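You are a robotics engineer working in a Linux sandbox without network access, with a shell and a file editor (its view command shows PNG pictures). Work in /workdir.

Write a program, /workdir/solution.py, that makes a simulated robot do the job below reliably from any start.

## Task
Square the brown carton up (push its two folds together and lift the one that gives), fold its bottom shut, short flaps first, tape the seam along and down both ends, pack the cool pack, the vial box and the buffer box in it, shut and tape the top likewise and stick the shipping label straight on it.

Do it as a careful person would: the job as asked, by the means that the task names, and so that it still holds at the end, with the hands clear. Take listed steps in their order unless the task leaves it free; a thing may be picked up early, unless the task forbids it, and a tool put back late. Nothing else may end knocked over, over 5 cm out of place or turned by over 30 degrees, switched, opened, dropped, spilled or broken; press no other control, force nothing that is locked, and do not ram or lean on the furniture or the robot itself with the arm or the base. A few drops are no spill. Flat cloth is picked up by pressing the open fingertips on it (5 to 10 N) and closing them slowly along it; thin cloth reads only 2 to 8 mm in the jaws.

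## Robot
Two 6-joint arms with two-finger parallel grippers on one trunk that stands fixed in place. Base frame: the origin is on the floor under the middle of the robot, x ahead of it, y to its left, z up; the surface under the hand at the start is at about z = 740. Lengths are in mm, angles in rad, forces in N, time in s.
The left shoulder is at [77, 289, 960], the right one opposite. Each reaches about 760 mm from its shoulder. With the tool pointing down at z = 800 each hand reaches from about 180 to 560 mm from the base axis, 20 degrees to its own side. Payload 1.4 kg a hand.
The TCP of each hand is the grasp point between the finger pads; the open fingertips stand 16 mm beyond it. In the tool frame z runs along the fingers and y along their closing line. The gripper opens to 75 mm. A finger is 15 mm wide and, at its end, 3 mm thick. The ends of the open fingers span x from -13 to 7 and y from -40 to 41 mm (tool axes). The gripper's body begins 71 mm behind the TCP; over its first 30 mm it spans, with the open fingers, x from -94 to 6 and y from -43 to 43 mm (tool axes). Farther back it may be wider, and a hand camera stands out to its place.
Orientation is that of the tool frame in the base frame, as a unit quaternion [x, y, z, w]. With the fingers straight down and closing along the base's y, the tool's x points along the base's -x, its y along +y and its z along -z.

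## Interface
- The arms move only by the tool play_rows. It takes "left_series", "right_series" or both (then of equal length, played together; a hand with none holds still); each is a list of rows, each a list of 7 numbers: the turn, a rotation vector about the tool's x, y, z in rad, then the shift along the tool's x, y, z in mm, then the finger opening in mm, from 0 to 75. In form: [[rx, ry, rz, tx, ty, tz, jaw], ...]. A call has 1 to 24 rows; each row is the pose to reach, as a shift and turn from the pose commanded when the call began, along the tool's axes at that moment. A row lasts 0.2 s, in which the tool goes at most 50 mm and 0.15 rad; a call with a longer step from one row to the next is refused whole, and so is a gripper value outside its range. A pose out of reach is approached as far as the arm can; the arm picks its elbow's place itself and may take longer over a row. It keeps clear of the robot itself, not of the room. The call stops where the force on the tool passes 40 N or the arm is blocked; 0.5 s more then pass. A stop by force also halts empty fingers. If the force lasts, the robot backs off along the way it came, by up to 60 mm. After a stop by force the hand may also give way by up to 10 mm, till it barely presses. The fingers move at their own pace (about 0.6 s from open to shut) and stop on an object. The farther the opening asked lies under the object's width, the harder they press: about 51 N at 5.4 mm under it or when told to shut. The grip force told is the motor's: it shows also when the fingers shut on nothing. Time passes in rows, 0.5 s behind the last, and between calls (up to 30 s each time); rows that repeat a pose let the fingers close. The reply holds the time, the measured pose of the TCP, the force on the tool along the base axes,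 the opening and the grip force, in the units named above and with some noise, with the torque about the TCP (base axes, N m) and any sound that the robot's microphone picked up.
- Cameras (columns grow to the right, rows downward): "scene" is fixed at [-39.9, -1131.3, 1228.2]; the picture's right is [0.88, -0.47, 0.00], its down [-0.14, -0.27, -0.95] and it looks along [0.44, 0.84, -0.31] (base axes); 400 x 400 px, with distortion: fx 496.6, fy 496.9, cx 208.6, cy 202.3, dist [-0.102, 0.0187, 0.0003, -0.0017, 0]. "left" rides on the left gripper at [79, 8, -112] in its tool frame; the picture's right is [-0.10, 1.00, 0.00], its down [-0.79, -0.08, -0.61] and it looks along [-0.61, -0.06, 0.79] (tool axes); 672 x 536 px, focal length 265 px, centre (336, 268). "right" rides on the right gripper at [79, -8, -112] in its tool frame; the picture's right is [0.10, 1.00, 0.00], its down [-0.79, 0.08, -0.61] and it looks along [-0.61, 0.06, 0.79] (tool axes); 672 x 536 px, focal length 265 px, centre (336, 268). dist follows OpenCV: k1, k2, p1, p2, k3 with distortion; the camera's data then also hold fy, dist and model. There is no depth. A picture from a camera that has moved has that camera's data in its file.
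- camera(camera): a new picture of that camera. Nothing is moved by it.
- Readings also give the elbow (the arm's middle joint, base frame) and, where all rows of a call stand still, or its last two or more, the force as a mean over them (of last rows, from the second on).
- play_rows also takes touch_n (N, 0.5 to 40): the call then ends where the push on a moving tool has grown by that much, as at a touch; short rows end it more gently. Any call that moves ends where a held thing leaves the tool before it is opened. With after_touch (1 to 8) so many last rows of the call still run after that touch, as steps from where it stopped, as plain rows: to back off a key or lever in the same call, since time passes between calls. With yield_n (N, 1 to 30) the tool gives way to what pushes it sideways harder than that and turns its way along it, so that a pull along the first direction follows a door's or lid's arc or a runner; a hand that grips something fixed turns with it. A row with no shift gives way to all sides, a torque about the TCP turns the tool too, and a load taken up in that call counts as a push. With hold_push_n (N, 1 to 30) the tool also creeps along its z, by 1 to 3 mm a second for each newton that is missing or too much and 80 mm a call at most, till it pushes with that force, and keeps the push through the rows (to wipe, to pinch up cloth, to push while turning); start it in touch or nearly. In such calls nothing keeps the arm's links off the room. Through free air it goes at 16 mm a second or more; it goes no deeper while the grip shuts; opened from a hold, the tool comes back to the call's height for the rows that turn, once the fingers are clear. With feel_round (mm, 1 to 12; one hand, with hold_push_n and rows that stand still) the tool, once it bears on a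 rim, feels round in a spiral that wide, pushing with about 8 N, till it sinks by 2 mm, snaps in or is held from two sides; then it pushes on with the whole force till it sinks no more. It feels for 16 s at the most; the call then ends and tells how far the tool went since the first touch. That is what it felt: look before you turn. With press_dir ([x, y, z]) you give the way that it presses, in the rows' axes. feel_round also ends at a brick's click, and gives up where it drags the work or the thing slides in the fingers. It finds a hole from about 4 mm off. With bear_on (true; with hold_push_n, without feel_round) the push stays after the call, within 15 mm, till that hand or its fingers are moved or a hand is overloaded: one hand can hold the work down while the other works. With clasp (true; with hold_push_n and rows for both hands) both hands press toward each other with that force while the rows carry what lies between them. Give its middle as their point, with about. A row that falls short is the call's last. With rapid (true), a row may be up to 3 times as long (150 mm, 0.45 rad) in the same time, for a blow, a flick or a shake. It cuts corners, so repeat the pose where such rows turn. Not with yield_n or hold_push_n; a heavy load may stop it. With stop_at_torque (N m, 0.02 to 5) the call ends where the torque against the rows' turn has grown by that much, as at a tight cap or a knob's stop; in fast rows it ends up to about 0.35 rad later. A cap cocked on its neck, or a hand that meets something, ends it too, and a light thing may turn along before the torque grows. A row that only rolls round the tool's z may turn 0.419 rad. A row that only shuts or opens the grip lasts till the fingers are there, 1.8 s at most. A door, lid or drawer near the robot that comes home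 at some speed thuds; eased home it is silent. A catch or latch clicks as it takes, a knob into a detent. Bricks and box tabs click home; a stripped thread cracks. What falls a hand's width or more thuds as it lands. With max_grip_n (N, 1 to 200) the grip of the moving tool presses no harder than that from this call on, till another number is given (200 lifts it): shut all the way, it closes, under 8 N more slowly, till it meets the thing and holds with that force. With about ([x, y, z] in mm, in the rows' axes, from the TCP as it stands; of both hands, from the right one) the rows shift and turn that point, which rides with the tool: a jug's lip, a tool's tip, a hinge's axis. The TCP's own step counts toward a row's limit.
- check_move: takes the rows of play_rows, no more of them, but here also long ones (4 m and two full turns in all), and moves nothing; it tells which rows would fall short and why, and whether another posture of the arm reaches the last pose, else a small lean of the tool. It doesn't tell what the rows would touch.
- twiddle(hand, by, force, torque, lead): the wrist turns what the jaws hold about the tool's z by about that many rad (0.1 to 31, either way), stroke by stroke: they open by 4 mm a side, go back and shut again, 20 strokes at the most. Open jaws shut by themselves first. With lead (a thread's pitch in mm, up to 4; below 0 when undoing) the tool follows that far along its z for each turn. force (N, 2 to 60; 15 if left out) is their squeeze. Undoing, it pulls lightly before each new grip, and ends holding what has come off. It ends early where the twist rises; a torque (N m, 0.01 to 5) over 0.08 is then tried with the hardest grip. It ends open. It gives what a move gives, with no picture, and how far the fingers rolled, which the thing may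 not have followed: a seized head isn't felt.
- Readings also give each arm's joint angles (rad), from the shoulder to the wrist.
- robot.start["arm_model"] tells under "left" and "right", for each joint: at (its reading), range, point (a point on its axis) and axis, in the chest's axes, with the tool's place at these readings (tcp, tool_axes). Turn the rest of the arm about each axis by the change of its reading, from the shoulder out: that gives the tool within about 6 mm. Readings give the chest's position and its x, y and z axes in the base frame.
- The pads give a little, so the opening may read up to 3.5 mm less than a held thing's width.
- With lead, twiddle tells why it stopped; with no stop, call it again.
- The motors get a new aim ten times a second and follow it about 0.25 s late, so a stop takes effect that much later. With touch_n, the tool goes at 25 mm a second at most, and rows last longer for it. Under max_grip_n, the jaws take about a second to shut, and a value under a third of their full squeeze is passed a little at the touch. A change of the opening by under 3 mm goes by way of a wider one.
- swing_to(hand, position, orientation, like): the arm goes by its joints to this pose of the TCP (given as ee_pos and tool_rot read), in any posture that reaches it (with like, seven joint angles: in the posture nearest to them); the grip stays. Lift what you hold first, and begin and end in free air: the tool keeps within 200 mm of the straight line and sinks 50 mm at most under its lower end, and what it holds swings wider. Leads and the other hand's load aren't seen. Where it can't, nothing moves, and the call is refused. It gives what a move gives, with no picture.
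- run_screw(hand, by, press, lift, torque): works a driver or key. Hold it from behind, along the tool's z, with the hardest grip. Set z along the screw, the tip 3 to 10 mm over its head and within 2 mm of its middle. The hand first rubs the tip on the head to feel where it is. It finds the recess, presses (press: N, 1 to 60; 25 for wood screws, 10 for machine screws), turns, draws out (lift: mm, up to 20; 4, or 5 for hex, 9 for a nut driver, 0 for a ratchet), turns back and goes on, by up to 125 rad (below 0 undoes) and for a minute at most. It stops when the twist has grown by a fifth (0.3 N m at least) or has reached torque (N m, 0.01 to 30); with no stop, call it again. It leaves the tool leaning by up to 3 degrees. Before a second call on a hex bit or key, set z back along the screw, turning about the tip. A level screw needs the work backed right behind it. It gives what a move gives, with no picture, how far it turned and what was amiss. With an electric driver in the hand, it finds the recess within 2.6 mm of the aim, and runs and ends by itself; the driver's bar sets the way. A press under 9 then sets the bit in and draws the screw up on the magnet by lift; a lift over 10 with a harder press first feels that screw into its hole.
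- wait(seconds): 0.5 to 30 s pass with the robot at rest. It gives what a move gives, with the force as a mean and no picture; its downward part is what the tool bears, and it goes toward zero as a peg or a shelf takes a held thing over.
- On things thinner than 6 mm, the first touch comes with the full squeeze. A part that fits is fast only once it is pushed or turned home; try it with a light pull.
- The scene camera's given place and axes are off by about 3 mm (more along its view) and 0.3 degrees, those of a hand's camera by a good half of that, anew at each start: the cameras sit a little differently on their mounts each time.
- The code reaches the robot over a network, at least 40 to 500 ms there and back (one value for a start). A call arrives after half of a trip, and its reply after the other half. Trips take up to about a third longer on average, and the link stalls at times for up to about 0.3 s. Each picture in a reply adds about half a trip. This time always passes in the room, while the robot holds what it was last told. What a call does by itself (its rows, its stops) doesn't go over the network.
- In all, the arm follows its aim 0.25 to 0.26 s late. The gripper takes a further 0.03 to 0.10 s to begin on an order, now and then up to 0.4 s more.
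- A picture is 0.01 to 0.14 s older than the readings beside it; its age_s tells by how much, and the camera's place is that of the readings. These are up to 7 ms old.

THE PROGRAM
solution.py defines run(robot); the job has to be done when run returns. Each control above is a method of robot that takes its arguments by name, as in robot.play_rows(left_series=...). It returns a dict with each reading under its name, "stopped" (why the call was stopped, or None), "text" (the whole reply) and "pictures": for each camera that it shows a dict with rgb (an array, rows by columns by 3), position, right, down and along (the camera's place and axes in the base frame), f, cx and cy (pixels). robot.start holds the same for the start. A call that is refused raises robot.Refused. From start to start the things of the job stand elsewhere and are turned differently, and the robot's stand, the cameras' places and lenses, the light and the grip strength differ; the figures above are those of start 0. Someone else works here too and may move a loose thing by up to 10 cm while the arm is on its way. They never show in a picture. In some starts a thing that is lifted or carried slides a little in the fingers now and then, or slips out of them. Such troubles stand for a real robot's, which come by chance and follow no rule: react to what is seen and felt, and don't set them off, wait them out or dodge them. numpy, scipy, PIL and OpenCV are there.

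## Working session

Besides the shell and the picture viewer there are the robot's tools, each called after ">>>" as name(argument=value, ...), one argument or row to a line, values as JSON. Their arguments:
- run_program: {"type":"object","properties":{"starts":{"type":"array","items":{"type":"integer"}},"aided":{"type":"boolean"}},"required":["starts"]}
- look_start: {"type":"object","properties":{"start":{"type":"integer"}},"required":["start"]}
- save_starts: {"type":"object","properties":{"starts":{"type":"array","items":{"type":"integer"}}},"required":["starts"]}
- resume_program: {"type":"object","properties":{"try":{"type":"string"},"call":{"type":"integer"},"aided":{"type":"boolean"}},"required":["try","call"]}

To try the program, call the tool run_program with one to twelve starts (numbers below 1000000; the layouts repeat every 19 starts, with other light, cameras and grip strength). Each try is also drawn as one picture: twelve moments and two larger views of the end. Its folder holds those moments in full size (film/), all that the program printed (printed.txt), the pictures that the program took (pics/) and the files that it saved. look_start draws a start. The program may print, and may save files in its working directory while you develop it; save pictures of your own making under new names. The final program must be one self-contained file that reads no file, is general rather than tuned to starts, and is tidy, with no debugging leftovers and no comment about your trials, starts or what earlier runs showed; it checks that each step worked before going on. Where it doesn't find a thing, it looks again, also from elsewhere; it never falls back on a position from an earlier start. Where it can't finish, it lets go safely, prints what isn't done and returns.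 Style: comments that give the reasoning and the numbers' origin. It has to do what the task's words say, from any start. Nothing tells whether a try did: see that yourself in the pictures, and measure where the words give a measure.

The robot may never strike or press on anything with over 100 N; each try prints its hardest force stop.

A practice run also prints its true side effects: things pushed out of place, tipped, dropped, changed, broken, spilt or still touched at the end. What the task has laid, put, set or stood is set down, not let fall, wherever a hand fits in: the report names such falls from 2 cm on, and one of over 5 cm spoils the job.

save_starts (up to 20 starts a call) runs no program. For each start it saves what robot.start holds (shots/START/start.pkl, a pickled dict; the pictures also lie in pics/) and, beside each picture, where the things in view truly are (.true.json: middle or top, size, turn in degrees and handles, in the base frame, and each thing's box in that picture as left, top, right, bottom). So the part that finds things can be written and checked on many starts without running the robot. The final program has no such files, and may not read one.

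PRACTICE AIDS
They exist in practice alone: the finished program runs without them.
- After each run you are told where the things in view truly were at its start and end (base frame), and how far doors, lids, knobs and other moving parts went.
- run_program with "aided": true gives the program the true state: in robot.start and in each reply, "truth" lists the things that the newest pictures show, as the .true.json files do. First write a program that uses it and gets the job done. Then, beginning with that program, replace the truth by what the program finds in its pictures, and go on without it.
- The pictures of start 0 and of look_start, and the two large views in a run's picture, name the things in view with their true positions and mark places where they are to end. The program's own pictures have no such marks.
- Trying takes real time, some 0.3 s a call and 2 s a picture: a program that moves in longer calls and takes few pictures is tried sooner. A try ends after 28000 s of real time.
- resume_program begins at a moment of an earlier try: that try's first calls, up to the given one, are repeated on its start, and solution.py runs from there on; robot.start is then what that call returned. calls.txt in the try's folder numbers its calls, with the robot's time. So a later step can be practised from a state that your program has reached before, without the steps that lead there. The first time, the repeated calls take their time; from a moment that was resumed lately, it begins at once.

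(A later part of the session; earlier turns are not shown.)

```bash
cd /workdir; cat src/m_plan.py src/g_looking.py
```

```text
# ------------------------------------------------------------- making room

# Where the carton's middle is in each stance. Both arms reach all their poses best at these
# places, and still do with them shifted by up to 20 mm.
PLACES = {stance: Pose((x, y, TABLE)) for stance, (x, y) in
          {'lying': (378, -10), 'stilts': (388, 0), 'lying shut': (398, 10), 'upright': (373, 20)}.items()}


def filled(frame, half_x, half_y, heights=(5,)):
    points = np.vstack([plane(frame + up * Z, (-half_x, -half_y), (half_x + 1, half_y + 1), 18).reshape(-1, 3) for up in heights]
                       + [Block(frame, (-half_x, -half_y, heights[0]), (half_x, half_y, heights[-1])).balls()[:, :3]])
    return np.c_[points, np.zeros(len(points))]


def low(parts):
    """Of sets of balls, those that things on the table may meet."""
    balls = np.vstack(parts)
    return balls[balls[:, 2] - balls[:, 3] < TABLE + 110]


def squaring_zone(body, F):
    """Balls that fill the room which the walls and the hands sweep in squaring up."""
    box = Box(F, 'lying')
    hands = [(stop_pose(F, 1, shift=shift), 0) for shift in ((0, 0, 0), (0, 25, 8), (0, 80, 50))]
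    hands += [(poke_pose(F, (3, -285, 1)), 0), (raise_pose(F, 1, 15, 22), 50)]
    hands += [(clasp_pose(arm, box, box, 0, 25), OPEN) for arm in body.both]
    return low([placed(pose, hand_balls(jaw)) for pose, jaw in hands]
               + [filled(F @ Pose((0, -SHORT, 0)), 127, 187), filled(F @ Pose((0, -60, 0)), 127, 175, (40, 75)),
                  filled(F @ Pose((0, LEFT_FOLD, 0), rx(rad(30))) @ Pose((0, SHORT, 0)), 127, SHORT)])


def work_zone(body):
    """Likewise for the carton, the hands and the gun in tipping, turning and taping."""
    boxes = [Box(frame, stance) for stance, frame in PLACES.items()]
    hands = [clasp_pose(arm, box, goal, share, gap) for arm in body.both for box, goal in zip(boxes, boxes[1:])
             for share, gap in ((0, 25), (0.25, 0), (0.5, 0), (0.75, 0), (1, 25))]
    return low([placed(pose, hand_balls(OPEN)) for pose in hands]
               + [placed(gun_frame(boxes[3].lid, y, z), Gun(Pose()).balls()) for y, z in ((-139, -52), (-165, -20))]
               + [filled(PLACES[stance] @ Pose(R=rz(yaw)), SHORT + BOARD, LONG + BOARD, (5, 70))
                  for stance in ('stilts', 'upright') for yaw in rad(np.arange(0, 180, 20))]
               + [filled(PLACES['lying shut'] - 40 * X, 95, LONG + BOARD, (5, 70))])


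class Plan:
    """The places for the work, as near to the best ones as the feeder, the leaflet and the
    table's edge allow, and the room that it takes up."""

    def __init__(self, body, ground):
        self.ground, fixed = ground, [body.things['label'], body.things['leaflet']]

        def freedom(zone, near_side):
            return min(gap_to(fixed, zone), ground.gap(near_side[None]), 14)

        zone = work_zone(body)
        shift = max((vec(x, y, 0) for x in range(-20, 21, 5) for y in range(-20, 21, 5)), key=lambda shift: freedom(
            zone + np.r_[shift, 0], PLACES['stilts'].p + shift - SHORT * X) - 0.2 * np.linalg.norm(shift))
        self.places = {stance: frame + shift for stance, frame in PLACES.items()}
        best = self.places['lying']
        local = placed(best.inv(), squaring_zone(body, best))

        def merit(F):
            room = min(*map(body.right.room, (poke_pose(F, (3, -280, 1)), raise_pose(F, 1, 15, 22), raise_pose(F, 1, WALL_PEAK))),
                       *map(body.left.room, (stop_pose(F, 1), stop_pose(F, 1, 30, (0, 130, 140)))))
            return freedom(placed(F, local), F @ (-55, 0, 0)) + 100 * min(room, 0.15) - np.dot(F.gap(best), (0.04, 12))

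        F = max((Pose(best.p + (x, y, 0), rz(rad(yaw))) for x in range(-75, 16, 15) for y in range(-30, 61, 10)
                 for yaw in range(-15, 11, 5)), key=merit)
        self.places['flat'] = F @ Pose((0, -SHORT, 0))
        self.zone = np.vstack([zone + np.r_[shift, 0], placed(F, local)])
        self.carton = Box(self.places['upright'], 'upright')
        self.home = self.station = None     # of the gun
        self.parked, self.packed = [], []   # the names of items, for each time that this was done


def drag_way(body, plan):
    """Stops for the flat carton's middle on the way to its place that keep it off the things
    that stay; the least gap to these; and balls that fill the room that it sweeps."""
    start, goal = body.things['carton'].middle, plan.places['flat']
    fixed, rim = others(body, 'carton', *ITEMS), Block(Pose(), (-127, -187, 0), (127, 187, 12)).balls()
    allowed = [min(10, thing.gap(placed(start, rim)) - 1) for thing in fixed]

    def frames(way):
        return [a.toward(b, t) for a, b in zip([start] + way, way) for t in np.linspace(0, 1, int(max(a.gap(b) / vec(15, 0.08))) + 2)]

    def spare(way):
        swept = np.vstack([placed(frame, rim) for frame in frames(way)])
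        return min(0, min(thing.gap(swept) - gap for thing, gap in zip(fixed, allowed)))

    ways = [[goal]] + [[Pose(start.toward(goal, share).p + (x, y, 0), start.toward(goal, turn).R), goal]
                       for x, y in sorted(itertools.product((0, -25, 25, -50), (0, 40, 80)), key=np.linalg.norm)
                       for share, turn in ((1, 0), (0.5, 0), (0, 0), (0.5, 1), (1, 0.5))]
    way = ways[0] if spare(ways[0]) == 0 else max(ways, key=spare)
    return way, spare(way), np.vstack([filled(frame, 127, 187) for frame in frames(way)[::2] + [goal]])


def at_packing(body, plan, name):
    """What will stand about when it is this item's turn to be packed."""
    return others(body, 'carton', *list(BERTHS)[:list(BERTHS).index(name) + 1]) + [plan.carton]


def parking(body, plan, name, keep_out, margin, arm, grip):
    """A frame for an item outside some room, from which it can be packed later; or None."""
    item, things = body.things[name], others(body, name)
    ground, spots = plan.ground, plane(Pose((0, 0, TABLE)), (190, -560), (590, 560), 12).reshape(-1, 3)
    spots = spots[np.hypot(*(spots - arm_base(arm.hand))[:, :2].T) < 530]
    room = np.minimum(2 * ground.room, ground.room_among(keep_out, item.size[2] + 10))
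    options = []
    for turn in map(rz, rad((0, 45, 90, 135))):
        balls = placed(Pose(R=turn), item.balls()) + np.c_[spots, np.zeros(len(spots))][:, None]
        # Between two items there has to be room for a finger as well.
        gaps = np.min([ground.gaps(balls, room)] + [thing.gaps(balls.reshape(-1, 4)).reshape(len(spots), -1) - 12 * isinstance(thing, Item)
                                                    for thing in things], axis=(0, 2))
        for spot, gap in zip(spots[gaps > margin], gaps[gaps > margin]):
            for frame in (Pose(spot, turn), Pose(spot, turn @ rz(np.pi))):
                reach = arm.room(frame @ grip + 10 * Z)
                if reach > 0.15:
                    options.append((min(gap, 22) + 30 * min(reach, 0.4) - 0.01 * np.linalg.norm(spot - item.frame.p), frame))
    for _, frame in sorted(options, key=lambda option: -option[0]):
        if (hand_gap(things, frame @ grip, item_jaw(item)) > 6 and item.moved(frame).gap(keep_out) > margin
                and item_grips(body, item.moved(frame), at_packing(body, plan, name))):
            return frame
    return None


def park(body, plan, name, keep_out, margin):
    """Takes an item out of some room by a margin (mm). Returns whether it did anything."""
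    item = body.things[name]
    for arm, grip in item_grips(body, item, others(body, name), (0, 15, -15, 30, -30))[:4]:
        frame = parking(body, plan, name, keep_out, margin, arm, grip)
        if frame:
            if pick(body, name, arm, grip, item_jaw(item), ITEM_FORCE):
                put(body, arm, frame, item_jaw(item))
                plan.parked.append(name)
            return True
    return False


def shift_carton(body, thing):
    """Slides the standing carton away from a thing that has fallen too near to it for any grip.
    Returns whether it did."""
    box = body.things['carton']
    if not isinstance(box, Box) or box.stance.startswith('lying') or box.gap(placed(thing.frame, thing.balls())) > 70:
        return False
    goal = box.moved(box.frame + 55 * np.sign(box.frame.p[1] - thing.frame.p[1]) * Y)
    if (abs(goal.frame.p[1]) > 135 or gap_to(others(body, 'carton', thing.name), placed(goal.frame, goal.balls())) < 0
            or min(hand_gap([thing], steer_pose(arm, box.lid, *END_WALLS, 15), 0) for arm in body.both) < 0):
        return False
    steer(body, goal.frame.p, 0, *END_WALLS)
    measure(body, goal)
    return True


def pack(body, plan, name, astray):
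    """Brings an item into the carton. One that is astray may have fallen into it already."""
    arm, place = body.left, plan.carton.frame.p
    for _ in range(7):
        if astray:
            if seen_inside(body, name, arm):
                body.things.pop(name, None)
                return
            body.things[name] = search(body, name, body.things[name].frame.p if name in body.things else place, body.both)
        item, astray = body.things[name], False
        grips = item_grips(body, item, others(body, name))
        if grips:
            (arm, grip), place = grips[0], item.frame.p
            rest(body, body.arms[OTHER[arm.hand]])
            astray = pick(body, name, arm, grip, item_jaw(item), ITEM_FORCE)
            if astray:
                lay_in(body, arm)
        elif not (haul(body, plan.ground, name) or park(body, plan, name, filled(plan.carton.frame, SHORT, LONG), 6)
                  or shift_carton(body, item)):
            break
    raise Failed(f'the {name} cannot be taken')


def gun_station(body, plan, gun):
    """A free place for the gun from which the right hand takes it for taping."""
    right = body.right
    things, rim = others(body, Gun.name), gun.balls()
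    keep_out = np.vstack([plan.zone] + [placed(pose, hand_balls(26)) for pose in peel_way(body)[0][:4]])

    def merit(frame):
        balls, poses = placed(frame, rim), [frame @ grip for grip in (CARRY, GRIP)]
        room = min(right.room(pose + up * Z) for pose in poses for up in (0, 70))
        if room < 0.1:
            return -1000
        gap = min(gap_to(things, balls), gun.moved(frame).gap(keep_out), plan.ground.gap(balls) + 10,
                  *(hand_gap(things, pose, GUN_JAW) for pose in poses))
        return min(gap, 25) + 60 * min(room, 0.3) - 0.02 * np.linalg.norm(frame @ Gun.HUB - (420, -410, TABLE)) - 5 * abs(frame.yaw - rad(70))

    frame = max((Pose(vec(x, y, TABLE) - rz(yaw) @ Gun.HUB * (1, 1, 0), rz(yaw)) for x in range(300, 481, 20)
                 for y in range(-560, -359, 25) for yaw in rad((55, 70, 85, 100))), key=merit)
    if merit(frame) < 0:
        raise Failed('there is no room for the tape gun')
    return frame


def free_for_gun(body, pose, room=0.08):
    """Whether the right hand gets to this pose at the gun without touching anything else."""
    right = body.right
    return (min(right.room(pose), right.room(pose + 25 * Z)) > room
            and gap_to([TABLE_TOP, *others(body, Gun.name)], arm_balls(right, right.joints(pose), GUN_JAW)[4:]) > 1)


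def roll_gun(body, plan, gun):
    """Takes a fallen gun by its handle and sets it down at a free place, rolled a quarter turn
    toward its side. The table keeps the hand 22 degrees short of that; the gun sinks the rest.
    Returns whether there was a way."""
    right, things, lying = body.right, others(body, Gun.name), Gun(Pose())
    turns = {'side': np.eye(3), 'roller': rx(rad(22)), 'hub': FallenGun.TURNS['roll'] @ rx(-rad(22))}
    rolled = gun.touching(turns.get(gun.rests_on, rx(-rad(22))))
    footprint, roll = np.vstack([lying.balls(), placed(rolled, lying.balls())]), Block(Pose(), *lying.bounds()[0])

    def merit(place):
        balls = placed(place, footprint)
        return min(gap_to(things, balls), plan.ground.gap(balls) + 5, 30) - 0.03 * np.linalg.norm(place.p - (400, -430, TABLE))

    # The nearer the grip is to the roll, the less the gun's weight twists it; but the side plate begins at -45 mm.
    grips = [Pose((x, -18, 29), gun.level.R.T @ ry(rad(lean)) @ axes(-Z, side * X))
             for x, side in ((-64, 1), (-82, 1), (-86, -1), (-102, 1), (-102, -1)) for lean in (0, -12, -25, 12, 25, 38, 50)]
    grips = [grip for grip in grips if abs(grip.R[0, 2]) < np.sin(rad(35)) and roll.gap(placed(grip, hand_balls(GUN_JAW))) > 5]
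    rolling = [grip for grip in grips if TABLE_TOP.gap(placed(rolled @ grip + TABLE * Z, hand_balls(GUN_JAW))) > 1]
    places = sorted((Pose((x, y, TABLE), rz(rad(yaw))) for x in range(240, 561, 40) for y in range(-580, -259, 40)
                     for yaw in range(0, 360, 20)), key=merit, reverse=True)
    places = list(itertools.takewhile(lambda place: merit(place) > 3, places))
    # Where no grip for rolling is in reach, the gun is first turned so that one is.
    for lie, now, then in ((rolled, rolling, (CARRY, GRIP)), (gun.level, grips, [gun.level @ grip for grip in rolling])):
        for place, grip in itertools.product(places, [grip for grip in now if free_for_gun(body, gun.frame @ gun.lie @ grip)]):
            if free_for_gun(body, place @ lie @ grip) and any(free_for_gun(body, place @ later, 0.2) for later in then):
                body.things[Gun.name] = gun
                if pick(body, Gun.name, right, gun.lie @ grip, GUN_JAW):
                    put(body, right, place @ lie @ gun.lie.inv(), GUN_JAW)
                    body.things[Gun.name] = FallenGun(place, gun.rests_on)
                return True
    return False


def recover_gun(body, plan):
    """Looks for the gun from afar, in case it has slipped, and gets it to lie on its side, ready to be taken."""
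    for _ in range(7):
        for _ in range(2):      # the second time with the cameras aimed right at it
            gun = body.things[Gun.name] = search(body, Gun.name, body.things[Gun.name].frame.p, [body.right])
        if isinstance(gun, Gun):
            if plan.home is None or any(free_for_gun(body, gun.frame @ grip, 0.02) for grip in (CARRY, GRIP)):
                return
            gun = FallenGun(gun.frame, 'side')
        if not (roll_gun(body, plan, gun) or shift_carton(body, gun)):
            break
    raise Failed('the tape gun has fallen where it cannot be picked up')


def station_gun(body, plan):
    """Carries the gun to its station unless it lies there. Its home is where it is first taken from."""
    if plan.station is None or max(body.things[Gun.name].frame.gap(plan.station) / vec(25, 0.2)) > 1:
        try:
            take_gun(body, CARRY, GRIP)
        finally:
            plan.home = plan.home or body.right.thing and body.right.thing.frame
        station = gun_station(body, plan, body.right.thing)
        put(body, body.right, station, GUN_JAW)
        plan.station = station


def review(body):
    """Looks the table over and measures the loose things anew."""
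    views = [view for y in (260, -40, -380) for view in look_round(body, vec(420, y, TABLE), 330, body.both)]
    for name in ('carton', Gun.name, 'label', *ITEMS):
        refind(body, name, nearest(views, body.things[name].frame.p, 4), body.both)


def packable(body, plan, name):
    item, things = body.things[name], at_packing(body, plan, name)
    return bool(item_grips(body, item, things)) or haul_way(body, plan.ground, item, things) is not None


def clear_one(body, plan, keep_out, for_packing):
    """Moves one item that lies in some room or, with for_packing, could not be packed from where
    it lies. Returns whether it did. An item with nowhere to go stays, and may get nudged."""
    names = [name for name in ITEMS if plan.parked.count(name) < 3 and (
        body.things[name].gap(keep_out) < 4 - 7 * (name in plan.parked) or for_packing and not packable(body, plan, name))]
    both = np.vstack([keep_out, plan.zone])
    return (any(park(body, plan, name, both, 6) for name in names)
            or any(haul(body, plan.ground, name) for name in names if not item_grips(body, body.things[name], others(body, name)))
            or any(park(body, plan, name, room, 1) for room in (both, keep_out) for name in names))


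def make_room(body, plan):
    """Slides the flat carton to its place and puts everything else out of the work's way."""
    reviewed = False
    for _ in range(30):
        flat = body.things['carton']
        if max(flat.middle.gap(plan.places['flat']) / vec(13, rad(6))) > 1:
            way, spare, swept = drag_way(body, plan)
            if spare < -6 and plan.station is None:
                station_gun(body, plan)
            elif not clear_one(body, plan, swept, False):
                drag(body, way[0])
                refind(body, 'carton', look_round(body, body.things['carton'].middle.p, 330, body.both), body.both)
        elif plan.station is None:
            station_gun(body, plan)
        elif not clear_one(body, plan, plan.zone, True):
            if reviewed:
                return
            review(body)
            reviewed = True
    raise Failed('the table cannot be cleared')


# ------------------------------------------------------------- looking again

def vantage(body, arm, target, eye):
    """A free pose, well within reach, from which the camera sees the target from about there."""
    options = []
    for back in (0, 40, 90, 150):
        place = eye + back * unit(arm_base(arm.hand) + (220, 0, 130) - eye)
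        for roll in rad(np.arange(-105, 106, 15)):
            pose = aimed(arm, place, target, roll)
            q = arm.joints(pose)
            if joint_room(q) > 0.15 and q[1] > -0.6:
                options.append((min(joint_room(q), 0.5) - 0.1 * abs(roll) - back / 200, pose, q))
    for _, pose, q in sorted(options, key=lambda option: -option[0]):
        if clearance(body, arm, q, OPEN, alone=not body.arms[OTHER[arm.hand]].busy) > 20:
            return pose
    return None


def look(body, sights):
    """Pictures by the hands' cameras ({arm: (target, eye)}), as far as the arms get there."""
    poses = {arm: vantage(body, arm, vec(*target), vec(*eye)) for arm, (target, eye) in sights.items()}
    poses = {arm: pose for arm, pose in poses.items() if pose}
    together = len(poses) == 2 and arms_gap({arm: arm.reach(pose) for arm, pose in poses.items()}) > 45
    views = []
    for group in [poses] if together else [{arm: pose} for arm, pose in poses.items()]:
        travel(body, group, OPEN)
        views += [snap_view(body, arm) for arm in group]
    return views


def look_round(body, point, distance, arms):
    """Pictures of a point from two sides, by these arms or the nearer of them."""
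    views = []
    arms = [arm for arm in arms if point[1] * arm.side > -130] or arms[:1]
    for turn in (0.5, -0.4)[:3 - len(arms)]:
        ways = {arm: rz(-turn * arm.side) @ unit((arm_base(arm.hand) - point) * (1, 1, 0)) for arm in arms}
        views += look(body, {arm: (point, point + distance * unit(0.55 * way + Z)) for arm, way in ways.items()})
    return views


def find(name, views, fallen=False):
    if name in ITEMS:
        return find_item(name, views, fallen)
    return find_gun(views, fallen) if name == Gun.name else find_flat(views) if name == 'carton' else find_label(views)


def search(body, name, near, arms, fallen=True):
    """Looks for a thing round a point, then along the table's middle and along its near edge."""
    ys = sorted((-520, -200, 120, 400), key=lambda y: abs(y - near[1]))
    for place in [near] + [vec(x, y, TABLE) for pair in (ys[:2], ys[2:]) for x in (450, 260) for y in pair]:
        views = look_round(body, place, 330, arms)
        thing = find(name, views, fallen) if views else None
        if thing:
            return thing
    raise Failed(f'the {name} is not to be seen')


def refind(body, name, views, arms):
    """Measures a thing anew in these views. If it has been moved, these arms search for it."""
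    old = body.things[name]
    thing = fit(old.moved(old.frame), views)
    if thing.support < thing.enough:
        thing = search(body, name, old.frame.p, arms)
    body.things[name] = thing
    return thing


def stays(body, name, *arms):
    """A last look from where the hands wait: someone may have moved the thing since it was
    measured. Its outline has to be there still, and must not fit clearly better farther off."""
    thing, views = body.things[name], [snap_view(body, arm) for arm in arms]
    near, far = (fit(thing.moved(thing.frame), views, reaches) for reaches in ((8, 6, 4, 3), (24, 16, 10, 6, 4, 3)))
    if far.support > near.support + 0.12 or near.frame.gap(thing.frame)[0] > 12:
        near = far
    return near.support > 0.8 * thing.enough and near.frame.gap(thing.frame)[0] < 12


def confirm(body, name, *arms):
    if not stays(body, name, *arms):
        raise Failed(f'the {name} is not where it was')


def view_box(body, arms, second=False):
    """Pictures of the whole carton from above its ends, or else from above its near corners."""
    box = body.things['carton']
    foot, height = box.frame.p, np.vstack(box.parts())[:, 2].max()
    x, y = (-190, 200) if second else (0, 270)
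    return look(body, {arm: (foot + height / 4 * Z, foot + (x, y * arm.side, 280 + 0.42 * height)) for arm in arms})


def read_flaps(box, views):
    """Gives each upper flap the angle at which the carton's silhouette takes in the most
    cardboard and the least of anything else. One that shows nowhere keeps its angle."""
    gains = [np.where(view.hidden, 0, view.tone('card')[0] / np.float32(128) - 1)[::2, ::2] for view in views]

    def cover(view, solids):
        mask = np.zeros(gains[0].shape, np.uint8)
        for solid in solids:
            cv2.fillConvexPoly(mask, cv2.convexHull(np.int32(np.clip(view.project(solid), -9000, 9000) * 4)), 1, shift=3)
        return mask > 0

    for k in (2, 3, 0, 1):
        solids, angles = box.solids(), np.r_[box.x[5 + k], rad(np.arange(0, 91, 15))]
        left_over = [gain * ~cover(view, solids[:k + 1] + solids[k + 2:]) for view, gain in zip(views, gains)]
        flaps = [box.with_flaps(np.full(4, angle)).solids()[k + 1] for angle in angles]
        scores = [sum(gain[cover(view, [flap])].sum() for view, gain in zip(views, left_over)) for flap in flaps]
        box.x[5 + k] = angles[np.argmax(scores - 40 * np.abs(angles - angles[0]))]


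def fit_box(guess, views):
    """The outline is followed only where it is near, so the flaps are read from the areas."""
    box = fit(guess.moved(guess.frame), views)
    box.x[5:] = guess.x[5:]
    read_flaps(box, views)
    box.spread = np.r_[box.spread[:5], [0.04] * 4]
    return fit(box, views, (10, 6, 4, 3))


def search_box(body, guesses, views):
    """The carton in one of these stances: in the pictures at hand, or anywhere on the table."""
    arms = [arm for arm in body.both if not arm.busy]
    for y in (None, 200, -200):
        if y:
            views = views + look_round(body, vec(400, y, TABLE + 40), 400, arms)
        found = [box for box in (find_box(views, guess.stance, guess.x[5:]) for guess in guesses) if box]
        if found:
            return max(found, key=lambda box: box.support)
    raise Failed('the carton does not stand as it should')


def measure(body, *guesses):
    """Looks at the squared carton with the free hands and takes the guess that fits best. Where
    none does, it searches and then looks again. Returns the carton and the pictures."""
    for _ in range(3):
        body.things['carton'], views = guesses[0], []
        for second in (False, True):
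            views += view_box(body, [arm for arm in body.both if not arm.busy], second)
            box = max((fit_box(guess, views) for guess in guesses), key=lambda box: box.support)
            if box.support > 0.85 and len(views) > 1:
                break
        if box.support < Box.enough:
            guesses = [search_box(body, guesses, views)]
        elif box.frame.gap(guesses[0].frame)[0] > 70:
            guesses = [box]
        else:
            break
    else:
        raise Failed('the carton does not stand as it should')
    if abs(wrap(box.x[2])) > np.pi / 2 and not box.stance.startswith('lying'):
        box.x = box.x[[0, 1, 2, 3, 4, 6, 5, 8, 7]] + np.pi * np.eye(9)[2]     # the same, told from its other end
    box.x[2] = wrap(box.x[2])
    body.things['carton'] = box
    return box, views
```

```bash
cd /workdir; cat src/h_handling.py src/k_packing.py; cat dev/harness.py; cat tmp/x2.py; cat dev/mk.sh
```

```text
# ------------------------------------------------------ picking and putting

def free_arms(body, arm):
    """This arm, and the other one unless that holds or presses on something."""
    other = body.arms[OTHER[arm.hand]]
    return [arm] + [other] * (not other.busy)


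def pick(body, name, arm, grip, jaw=OPEN, force=200):
    """Lifts a thing by a grip (the tool's pose in its frame), after a last look from above it.
    Returns False, with the hand clear, if the thing is no longer where the grip was planned."""
    planned = body.things[name]
    travel(body, {arm: arm.eased(planned.frame @ grip + 100 * Z)}, jaw)
    thing = refind(body, name, [snap_view(body, arm)], free_arms(body, arm))
    if max(thing.frame.gap(planned.frame) / vec(15, 0.2)) > 1 or thing.width != planned.width:
        return False
    pose = thing.frame @ grip
    body.move({arm: [arm.eased(pose + 50 * Z, 0.03)]}, jaws={arm: jaw})
    body.settle(arm)
    there = stays(body, name, arm)
    if there:
        body.move({arm: [pose]}, 12)
        there = arm.pose.p[2] < pose.p[2] + 14
    if there:
        body.settle(arm, tries=2)
        body.fingers(arm, 0, 5, max_grip_n=force)
    if not there or abs(arm.width - thing.width) > 6:
        body.fingers(arm, jaw, max_grip_n=200)
        body.move({arm: [arm.eased(pose + 100 * Z)]})
        return False
    # The fingers have centred the thing between them.
    grasp = arm.pose.inv() @ thing.frame
    arm.hold(body.things.pop(name), grasp + Y * (grip.inv().p[1] - grasp.p[1]))
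    body.move({arm: [pose + 3 * Z, arm.eased(pose + 24 * Z, 0.03)]}, 7)
    body.move({arm: [arm.eased(pose + 70 * Z)]}, 20)
    check_hold(arm)
    return True


def check_hold(arm):
    if arm.width < arm.thing.width - 8:
        raise Failed(f'the {arm.thing.name} has slipped out')


def put(body, arm, frame, jaw=OPEN):
    """Sets the held thing down at a frame on the table and draws the hand back and up."""
    pose = arm.carrying(frame)
    travel(body, {arm: arm.eased(pose + 70 * Z)})
    body.move({arm: [arm.eased(pose + 25 * Z, 0.03)]}, 20)
    body.settle(arm, within=2, tries=2)
    body.move({arm: [pose - Z]}, 6)
    check_hold(arm)
    body.things[arm.thing.name] = arm.thing.moved(frame)
    arm.hold()
    body.fingers(arm, 0, 2)     # the table takes the weight over before the fingers open
    body.fingers(arm, jaw, 4, max_grip_n=200)
    out = pose - 50 * pose.R[:, 2]
    body.move({arm: [arm.eased(out, 0.03), arm.eased(out + 50 * Z)]})


def slide_rows(poses, way, press, pull):
    """Rows that bring fingertips down on something, draw it along and come up again."""
    first, last, down = poses[0], poses[-1], -press * Z
    return ([(first + up * Z, share * down) for up, share in ((6, 0), (1, 0.2), (0, 0.6), (0, 1), (0, 1))]
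            + [(pose, down + pull * way) for pose in poses[1:] + [last] * 2]
            + [(last + up * Z, share * down) for up, share in ((0, 1), (0, 0.4), (12, 0), (30, 0))])


def slide(body, name, ways, press, pull, jaw):
    """Draws a thing along under the fingertips ({arm: poses}). They hold on card about twice as
    well as that does on the table."""
    travel(body, {arm: arm.eased(poses[0] + 60 * Z) for arm, poses in ways.items()}, jaw)
    confirm(body, name, *ways)
    body.move({arm: [poses[0] + 14 * Z] for arm, poses in ways.items()}, 15)
    body.settle(*ways)
    body.press({arm: (TIP, slide_rows(poses, unit(poses[-1].p - poses[0].p), press, pull)) for arm, poses in ways.items()})
    body.move({arm: [arm.eased(poses[-1] + 70 * Z)] for arm, poses in ways.items()})


def back_off(body, arm):
    """Lets up any pressure and draws a hand back along its fingers and up, as far as it gets."""
    for way in (-25 * arm.meant.R[:, 2] + 10 * Z, 50 * Z, 50 * Z):
        try:
            body.move({arm: [arm.eased(arm.meant + way)]}, 15)
        except Failed:
            pass


def let_go(body):
    """After a failure: gets both hands clear and empty. A thing still held goes back where it
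    was taken from, and one that has slipped out is looked for."""
    for arm in body.both:
        if clearance(body, arm, arm.goal) < 25 or arm.push.any():
            back_off(body, arm)
    for arm in body.both:
        thing = arm.thing
        if thing and arm.width > thing.width - 8:
            put(body, arm, thing.frame)
        elif thing:
            under = arm.pose @ arm.grasp
            arm.hold()
            body.things[thing.name] = thing.moved(Pose((*under.p[:2], TABLE), rz(under.yaw)))
            body.fingers(arm, OPEN, max_grip_n=200)
    rest(body, *body.both)


# ------------------------------------------------------------------- packing

# For each item, in the order of packing: its place across and along the carton and the height of
# its underside; the degrees by which the wrist leans toward the robot and outward, so that the
# hand's roots pass the flaps; and the fingertips' height over the item's underside. The cool
# pack and the vial box go side by side, and the buffer box on the vial box.
BERTHS = {'cool pack': (41, -2, 7, 21, 0, 11), 'vial box': (-29, -7, 8, -12, 4, 26), 'buffer box': (-26, -2, 47, -10, 0, 16)}
ITEM_FORCE = 25     # N: ample for these weights, and it does not crush a card box
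HAUL_JAW = 22.0


def item_jaw(item):
    return min(OPEN, item.width + 20)


def hand_gap(things, pose, jaw):
    return gap_to(things, placed(pose, hand_balls(jaw)))


def item_grips(body, item, things, leans=(0,)):
    """The grips across an item that are in reach and free of these things, the best first. Only
    an upright one fits into the carton; one that leans along the item (degrees) reaches more."""
    options = []
    for arm, turn, lean in itertools.product(body.both, (0, np.pi), leans):
        grip = Pose((0, 0, BERTHS[item.name][5] + TIP[2]), rz(turn) @ ry(rad(lean)) @ axes(-Z, X))
        pose = item.frame @ grip
        room = min(arm.room(pose), arm.room(pose + 15 * Z))
        if room > 0.06 and min(hand_gap(things, pose + up * Z, item_jaw(item)) for up in (0, 25, 60)) > 4:
            if gap_to([TABLE_TOP, *things], arm_balls(arm, arm.joints(pose), item_jaw(item))[4:]) > 4:
                options.append((room - 0.015 * abs(lean), arm, grip))
    return [option[1:] for option in sorted(options, key=lambda option: -option[0])]


def others(body, *names):
    return [thing for name, thing in body.things.items() if name not in names]


def haul_poses(body, item, shift):
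    """The nearer hand's poses that slide an item by a shift, with both tips on its top."""
    arm = min(body.both, key=lambda arm: np.linalg.norm(item.frame.p + shift / 2 - arm_base(arm.hand)))
    places = [item.frame.p + item.size[2] * Z + t * shift for t in np.linspace(0, 1, int(np.linalg.norm(shift) / 8) + 3)]
    farthest = max(places, key=lambda place: np.linalg.norm(place - arm_base(arm.hand)))
    facing = rz(np.arctan2(*(farthest - arm_base(arm.hand))[1::-1])) @ leaning(0, 10)
    turn = arm.eased(Pose(farthest + 30 * Z, facing), 0.2).R
    return arm, [pointing(Pose(), place, turn, vec(-3 + 9 * min(1, 4 * abs(turn[2, 0])), 0, 16)) for place in places]


def haul_way(body, ground, item, things):
    """The shortest free shift that brings an item to where a hand can grip it, or None."""
    rim = item.balls()
    allowed = min(4, gap_to(things, placed(item.frame, rim)) - 2)
    for far, turn in itertools.product(range(30, 200, 15), rad(np.arange(0, 360, 15))):
        way = rz(turn) @ X
        frames = [item.frame + step * way for step in range(0, far + 1, 15)]
        if (ground.gap(placed(frames[-1], rim)) > 5 and gap_to(things, np.vstack([placed(frame, rim) for frame in frames])) > allowed
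                and all(item_grips(body, item.moved(frame), things) for frame in frames[-2:])):
            arm, poses = haul_poses(body, item, far * way)
            if all(arm.room(pose) > 0.05 and hand_gap(things, pose, HAUL_JAW) > 4 for pose in (poses[0], poses[-1])):
                return far * way
    return None


def haul(body, ground, name):
    """Slides an item that no hand can grip to where one can. Returns whether there was a way."""
    item = body.things[name]
    shift = haul_way(body, ground, item, others(body, name))
    if shift is None:
        return False
    arm, poses = haul_poses(body, item, shift)
    slide(body, name, {arm: poses}, 4, 2, HAUL_JAW)
    body.things[name] = item.moved(item.frame + shift)
    refind(body, name, look_round(body, item.frame.p + shift, 280, [arm]), body.both)
    return True


def lay_in(body, arm):
    """Lowers the held item into the carton, leaning the wrist as it goes down, and lets go."""
    box, item = body.things['carton'], arm.thing
    x, y, floor, tilt, lean, _ = BERTHS[item.name]
    # The camera is to stand out to the arm's own side, over the short flap.
    spin = rz(arm.side * np.pi / 2 * np.sign(arm.grasp.R[0, 0]))

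    def at(share, height):
        turn = ry(-rad(tilt * share)) @ rx(-arm.side * rad(lean * share))
        edge = item.width / 2 * abs(turn[2, 0])
        return arm.eased(arm.carrying(box.frame @ Pose((x * share, y * arm.side, height + edge), turn @ spin)), 0.12)

    travel(body, {arm: at(0, 205)})
    check_hold(arm)
    confirm(body, 'carton', arm)
    body.move({arm: [at(0, 170), at(0, 145), at(0.3, 125)]}, 20)
    body.settle(arm)
    body.move({arm: [at(0.8, floor + 55), at(1, floor + 35), at(1, floor + 8), at(1, floor)]}, 8)
    if (arm.pose.p - arm.meant.p)[2] > 11:      # it has caught on its neighbour's edge: slide it off that
        body.move({arm: [at(1, floor + 12), at(1, floor + 12) + box.frame.R @ (10 * np.sign(x), 0, 0), at(1.1, floor), at(1, floor)]}, 4)
    out = [at(1, floor + 30), at(0.7, floor + 55), at(0.2, 125)], [at(0, 150), at(0, 200)]
    check_hold(arm)
    arm.hold()
    body.fingers(arm, min(OPEN, arm.width + 7), 4, max_grip_n=200)
    body.move({arm: [arm.meant + 6 * Z]})
    if arm.width > arm.jaw + 1.5:       # it has turned and wedged itself between the fingers
        body.fingers(arm, OPEN, 4)
    body.move({arm: out[0]}, 12)
    body.move({arm: out[1]}, 25)


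def seen_inside(body, name, arm):
    """Looks into the carton for an item's colour, and once more from elsewhere, since a glare can
    wash that out. The least areas (mm²) allow for the white print on the other items."""
    colour, least_area = {'cool pack': ('blue', 1000), 'vial box': ('white', 3500), 'buffer box': ('yellow', 200)}[name]
    box = body.things['carton']
    top = plane(box.frame + (BERTHS[name][2] + ITEMS[name][0][2]) * Z, (-SHORT, -LONG), (SHORT, LONG))
    return any(4 * (vote(look(body, {arm: (box.middle.p, box.frame @ (x, y * arm.side, 370))}), colour, top) > 0.5).sum() > least_area
               for x, y in ((-15, 30), (25, 110)))


# ================================================================ DEV HARNESS
import pickle, os, sys, time, glob, types, traceback
cv2.setNumThreads(1)
np.set_printoptions(precision=1,suppress=True,linewidth=200)
_m=sys.modules['sol']=types.ModuleType('sol')
for _k,_v in list(globals().items()):
    if isinstance(_v,type) and _v.__module__==Pose.__module__ and _k!='Pose' and _v.__module__!='builtins' or _k in('Shape','FallenGun','Flat','Box','Item','Gun','Label','Block','Ground','Plan','Arm','ArmErrors','View'): _v.__module__='sol'; setattr(_m,_k,_v)
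Pose.__module__='sol'; _m.Pose=Pose
D=types.SimpleNamespace(key=None,n=0,t=0,truth={},fresh={},views=[],states={},step=0,body=None,plan=None,log=None,depth=0,calls=[],stop=None,cap=1250)
def note(*a):
    if D.log: print(f'#{D.n} t{D.t:.0f}','  '*D.depth,*a,file=D.log,flush=True)
class Spy:
    def __init__(s,robot): s.r=robot; s.start=robot.start; s.Refused=robot.Refused; s.see(robot.start)
    def see(s,r):
        D.t=r.get('t',D.t)
        for t in r.get('truth') or []: D.truth[t['name']]=t; D.fresh[t['name']]=D.n
        if 'left_joint angles' in r: D.key=(round(r['t'],1),*r['left_joint angles'])
        else: D.key=None
    def __getattr__(s,name):
        def f(**k):
            if D.n>D.cap: raise SystemExit
            r=getattr(s.r,name)(**k); D.n+=1; s.see(r)
            if name!='camera':
                D.calls.append((D.n,{a:b for a,b in r.items() if a not in('pictures','truth','text')},{a.hand:(a.goal.copy(),a.push.copy()) for a in D.body.both}))
                if r.get('heard'): note('heard',r['heard'])
                if r.get('stopped'): note('STOPPED',r['stopped'])
            return r
        return f
def keep():
    b=D.body
    if D.key and D.plan and not any(a.push.any() for a in b.both):
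        D.states[D.key]=pickle.dumps(dict(n=D.n,step=D.step,arms=b.arms,things=b.things,plan={k:v for k,v in vars(D.plan).items() if k not in('ground','zone')},truth=D.truth))
def dump():
    pickle.dump(D.states,open('states.pkl','wb')); pickle.dump(D.views,open('views.pkl','wb')); pickle.dump(D.calls,open('calls.pkl','wb'))
    if D.plan: pickle.dump((D.plan.ground.room.astype(np.float16),D.plan.zone),open('plan.pkl','wb'))
def tpose(t,z=None): return Pose((*t['centre'][:2],t['centre'][2] if z is None else z),rz(rad(t.get('yaw',0))))
def flat_truth(T):
    if 'brown carton' in T: t=T['brown carton']; return Pose((*t['centre'][:2],TABLE),rz(rad(t['yaw']+90)))
    for k,off in (('left',35),('back',-150),('right',-185)):
        w=T.get(f'brown carton {k} wall')
        if w: Q=rz(np.arctan2(-w['axis'][1],-w['axis'][0])); return Pose(vec(*w['centre'][:2],TABLE)-Q@(0,off,0),Q)
def off(s,T=None):
    T=T or D.truth
    if s is None: return 'none'
    o='%s %.1f° s%.2f'%(s.frame.p[:2],deg(s.frame.yaw),s.support)
    try:
        if isinstance(s,Box):
            o=s.stance+' '+o+' sk %.1f fl %s'%(deg(s.x[4]),deg(s.x[5:]).round())
            l,r=(vec(*T[f'brown carton {k} wall']['centre']) for k in('left','right')); d=l-r
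            o+=' | err %s %.1f° walls %s'%(s.middle.p-(l+r)/2,deg(wrap(s.frame.yaw-np.arctan2(d[1],d[0])+np.pi/2,np.pi)),T['brown carton left wall']['now'])
            for e in('bottom','top'): o+=' '+e[0]+' '+','.join('%d'%T[f'brown carton {k} {e} flap']['now'] for k in('left','right','front','back'))
            return o
        if isinstance(s,Flat): F,per=flat_truth(T),2*np.pi
        elif isinstance(s,FallenGun): return s.rests_on+' '+o+' | true %s'%{k:T['red tape gun'][k] for k in('centre','yaw','tilt')}
        elif isinstance(s,Gun): F,per=tpose(T['red tape gun']),2*np.pi
        elif isinstance(s,Label): F,per=tpose(T['shipping label'])@Pose(R=rz(np.pi/2)),np.pi
        else: F,per=tpose(T[s.name]),np.pi
        return o+' | err %s %.1f°'%(s.frame.p[:2]-F.p[:2],deg(wrap(s.frame.yaw-F.yaw,per)))
    except (KeyError,AttributeError): return o
def brief(x):
    if isinstance(x,Arm): return x.hand
    if isinstance(x,Pose): return '%s@%.0f'%(x.p.round(),deg(x.yaw))
    if isinstance(x,Shape): return off(x)
    if isinstance(x,(str,bool,int,float,np.bool_)): return str(x)
    if isinstance(x,np.ndarray) and x.size<8: return str(x)
    if isinstance(x,tuple) and x and isinstance(x[0],Shape): return off(x[0])
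    return ''
def traced(name,args=True,save=False):
    f=globals()[name]
    def g(*a,**k):
        if save: keep()
        if args: note('>',name,*[brief(x) for x in a if not isinstance(x,Shape)])
        if D.stop==name: raise SystemExit
        D.depth+=1; n=D.n
        try: r=f(*a,**k)
        finally: D.depth-=1
        if isinstance(r,list): note('=',name,*r)
        elif brief(r): note('=',name,*([] if args else [x for x in a if isinstance(x,str)]+[f'(from {n})']),brief(r))
        return r
    globals()[name]=g
for _k in 'pick put haul drag push_folds_together raise_walls bend_again clasp steer fold_short_flaps fold_long_flaps hold_down tape_half lay_in peel stick smooth search let_go review roll_gun recover_gun'.split(): traced(_k,save=True)
for _k in 'refind measure taped_halves seen_inside stuck_label'.split(): traced(_k,False,True)
_gauge=gauge_gun
def gauge_gun(b):
    g=b.right.grasp; _gauge(b); t=D.truth.get('red tape gun')
    note('gauge',(g.inv()@b.right.grasp).p,t and ((b.right.pose@b.right.grasp).inv()@t['centre']-(0,0,29),t['tilt']),b.right.width)
_stays=stays; _fit=fit
def stays(body,name,*arms):
    global fit
    t=body.things[name]; o=[]
    def fit(*a,**k):
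        s=_fit(*a,**k); o.append('s%.2f %s'%(s.support,(s.frame.p-t.frame.p)[:2])); return s
    try: r=_stays(body,name,*arms)
    finally: fit=_fit
    note('confirm' if r else 'MOVED',name,*o,'||',off(t).split('|')[-1][:26]); return r
_settle=Body.settle
def _set(b,*arms,**k):
    r=b.right
    if r.thing and r.thing.name=='tape gun' and b.left.push.any():
        f=lambda:b.things['carton'].lid.inv()@r.pose@r.grasp@Gun.ROLLER
        p=f(); _settle(b,*arms,**k); note('roller',p,'>',f())
    else: _settle(b,*arms,**k)
Body.settle=_set
_snap=snap_view
def snap_view(body,arm):
    v=_snap(body,arm); D.views.append(dict(n=D.n,hand=arm.hand,f=v.f,q=v.q,lean=v.lean,weight=v.weight,hidden=cv2.imencode('.png',np.uint8(v.hidden))[1],x=arm.errors.x,white=arm.white,truth={k:t for k,t in D.truth.items() if D.fresh.get(k)==D.n},things=pickle.dumps(body.things))); return v
_attempt=attempt
def attempt(body,step,*a):
    def traced_step(*a):
        try: return step(*a)
        except (Failed,body.robot.Refused) as e: note('FAILED',e,' < '.join(f'{f.name}:{f.lineno}' for f in traceback.extract_tb(e.__traceback__)[::-1] if f.name not in('g','traced_step'))); raise
    D.step=step.__name__; note('STEP',D.step); keep()
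    if D.stop==D.step: raise SystemExit
    r=_attempt(body,traced_step,*a)
    if D.step=='survey' and r[0]:
        D.plan=r[1]; note('places',D.plan.places['stilts'].p,brief(D.plan.places['flat']))
        for k,s in body.things.items():
            if isinstance(s,Shape): note(k,off(s))
    dump(); return r
_run=run; _Body=Body; _survey=survey
def resume(robot,body):
    for f in sorted(glob.glob('/workdir/runs/*/states.pkl'),key=os.path.getmtime,reverse=True):
        try: S=pickle.load(open(f,'rb'))
        except Exception: continue
        if D.key in S: break
    else: raise RuntimeError('no state')
    S=pickle.loads(S[D.key]); D.n=S['n']; D.truth=S['truth']|D.truth
    for h,a in body.arms.items(): vars(a).update(vars(S['arms'][h]))
    body.things=S['things']; plan=Plan.__new__(Plan); vars(plan).update(S['plan']); plan.ground=Ground.__new__(Ground); plan.ground.grid=whole_table()
    room,plan.zone=pickle.load(open(f.replace('states','plan'),'rb')); plan.ground.room=room.astype(np.float32); D.plan=plan
    return S['step']
def run(robot):
    global Body,survey
    D.log=open('log.txt','w'); spy=Spy(robot); t0=time.time(); body=D.body=_Body(spy); Body=lambda r:body
    try:
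        if D.t>0:
            step=D.resumed=resume(robot,body); names=[s.__name__ for _,s in STEPS]
            if 'custom' in globals(): return custom(body,D.plan)
            del STEPS[:names.index(step) if step in names else len(names)]
            def survey(*a): return D.plan
        _run(spy)
    except SystemExit: print('dev stop')
    except Exception: traceback.print_exc(); note(traceback.format_exc())
    finally: keep(); dump(); import resource; note('end real %.0f cpu %.0f rss %.0f'%(time.time()-t0,time.process_time(),resource.getrusage(0).ru_maxrss/1e3))

import random
D.cap=1900; D.rng=None; D.drops=0; D.p={'tape gun':0.008}; D.maxdrops=6
_get=Spy.__getattr__
def _inject(s,name):
    f=_get(s,name)
    if name!='play_rows': return f
    def g(**k):
        D.rng=D.rng or random.Random(str(s.start['left_joint angles'])+str(s.start['pictures']['left']['rgb'].sum()))
        for a in D.body.both:
            key=a.hand+'_series'
            if key in k and a.thing and not a.push.any() and a.width>a.thing.width-6 and D.drops<D.maxdrops and sys._getframe(2).f_code.co_name!='press':
                hit=[i for i in range(len(k[key])) if D.rng.random()<D.p.get(a.thing.name,0.009)]
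                if hit:
                    i=min(hit[0],18); D.drops+=1
                    k={n:(v[:i+1]+[v[i][:6]+[j if n==key else v[i][6]] for j in (min(75,a.width+8),)*3+(0,0)] if n.endswith('series') else v) for n,v in k.items()}
                    r=f(**k); note('INJECT',a.thing.name,r[a.hand+'_ee_pos'],r[a.hand+'_width'])
                    r['stopped']=r['stopped'] or 'injected'; return r
        return f(**k)
    return g
Spy.__getattr__=_inject
#!/bin/bash
cd /workdir; cat src/*.py dev/harness.py $1 > solution.py; python3 -m py_compile solution.py
```

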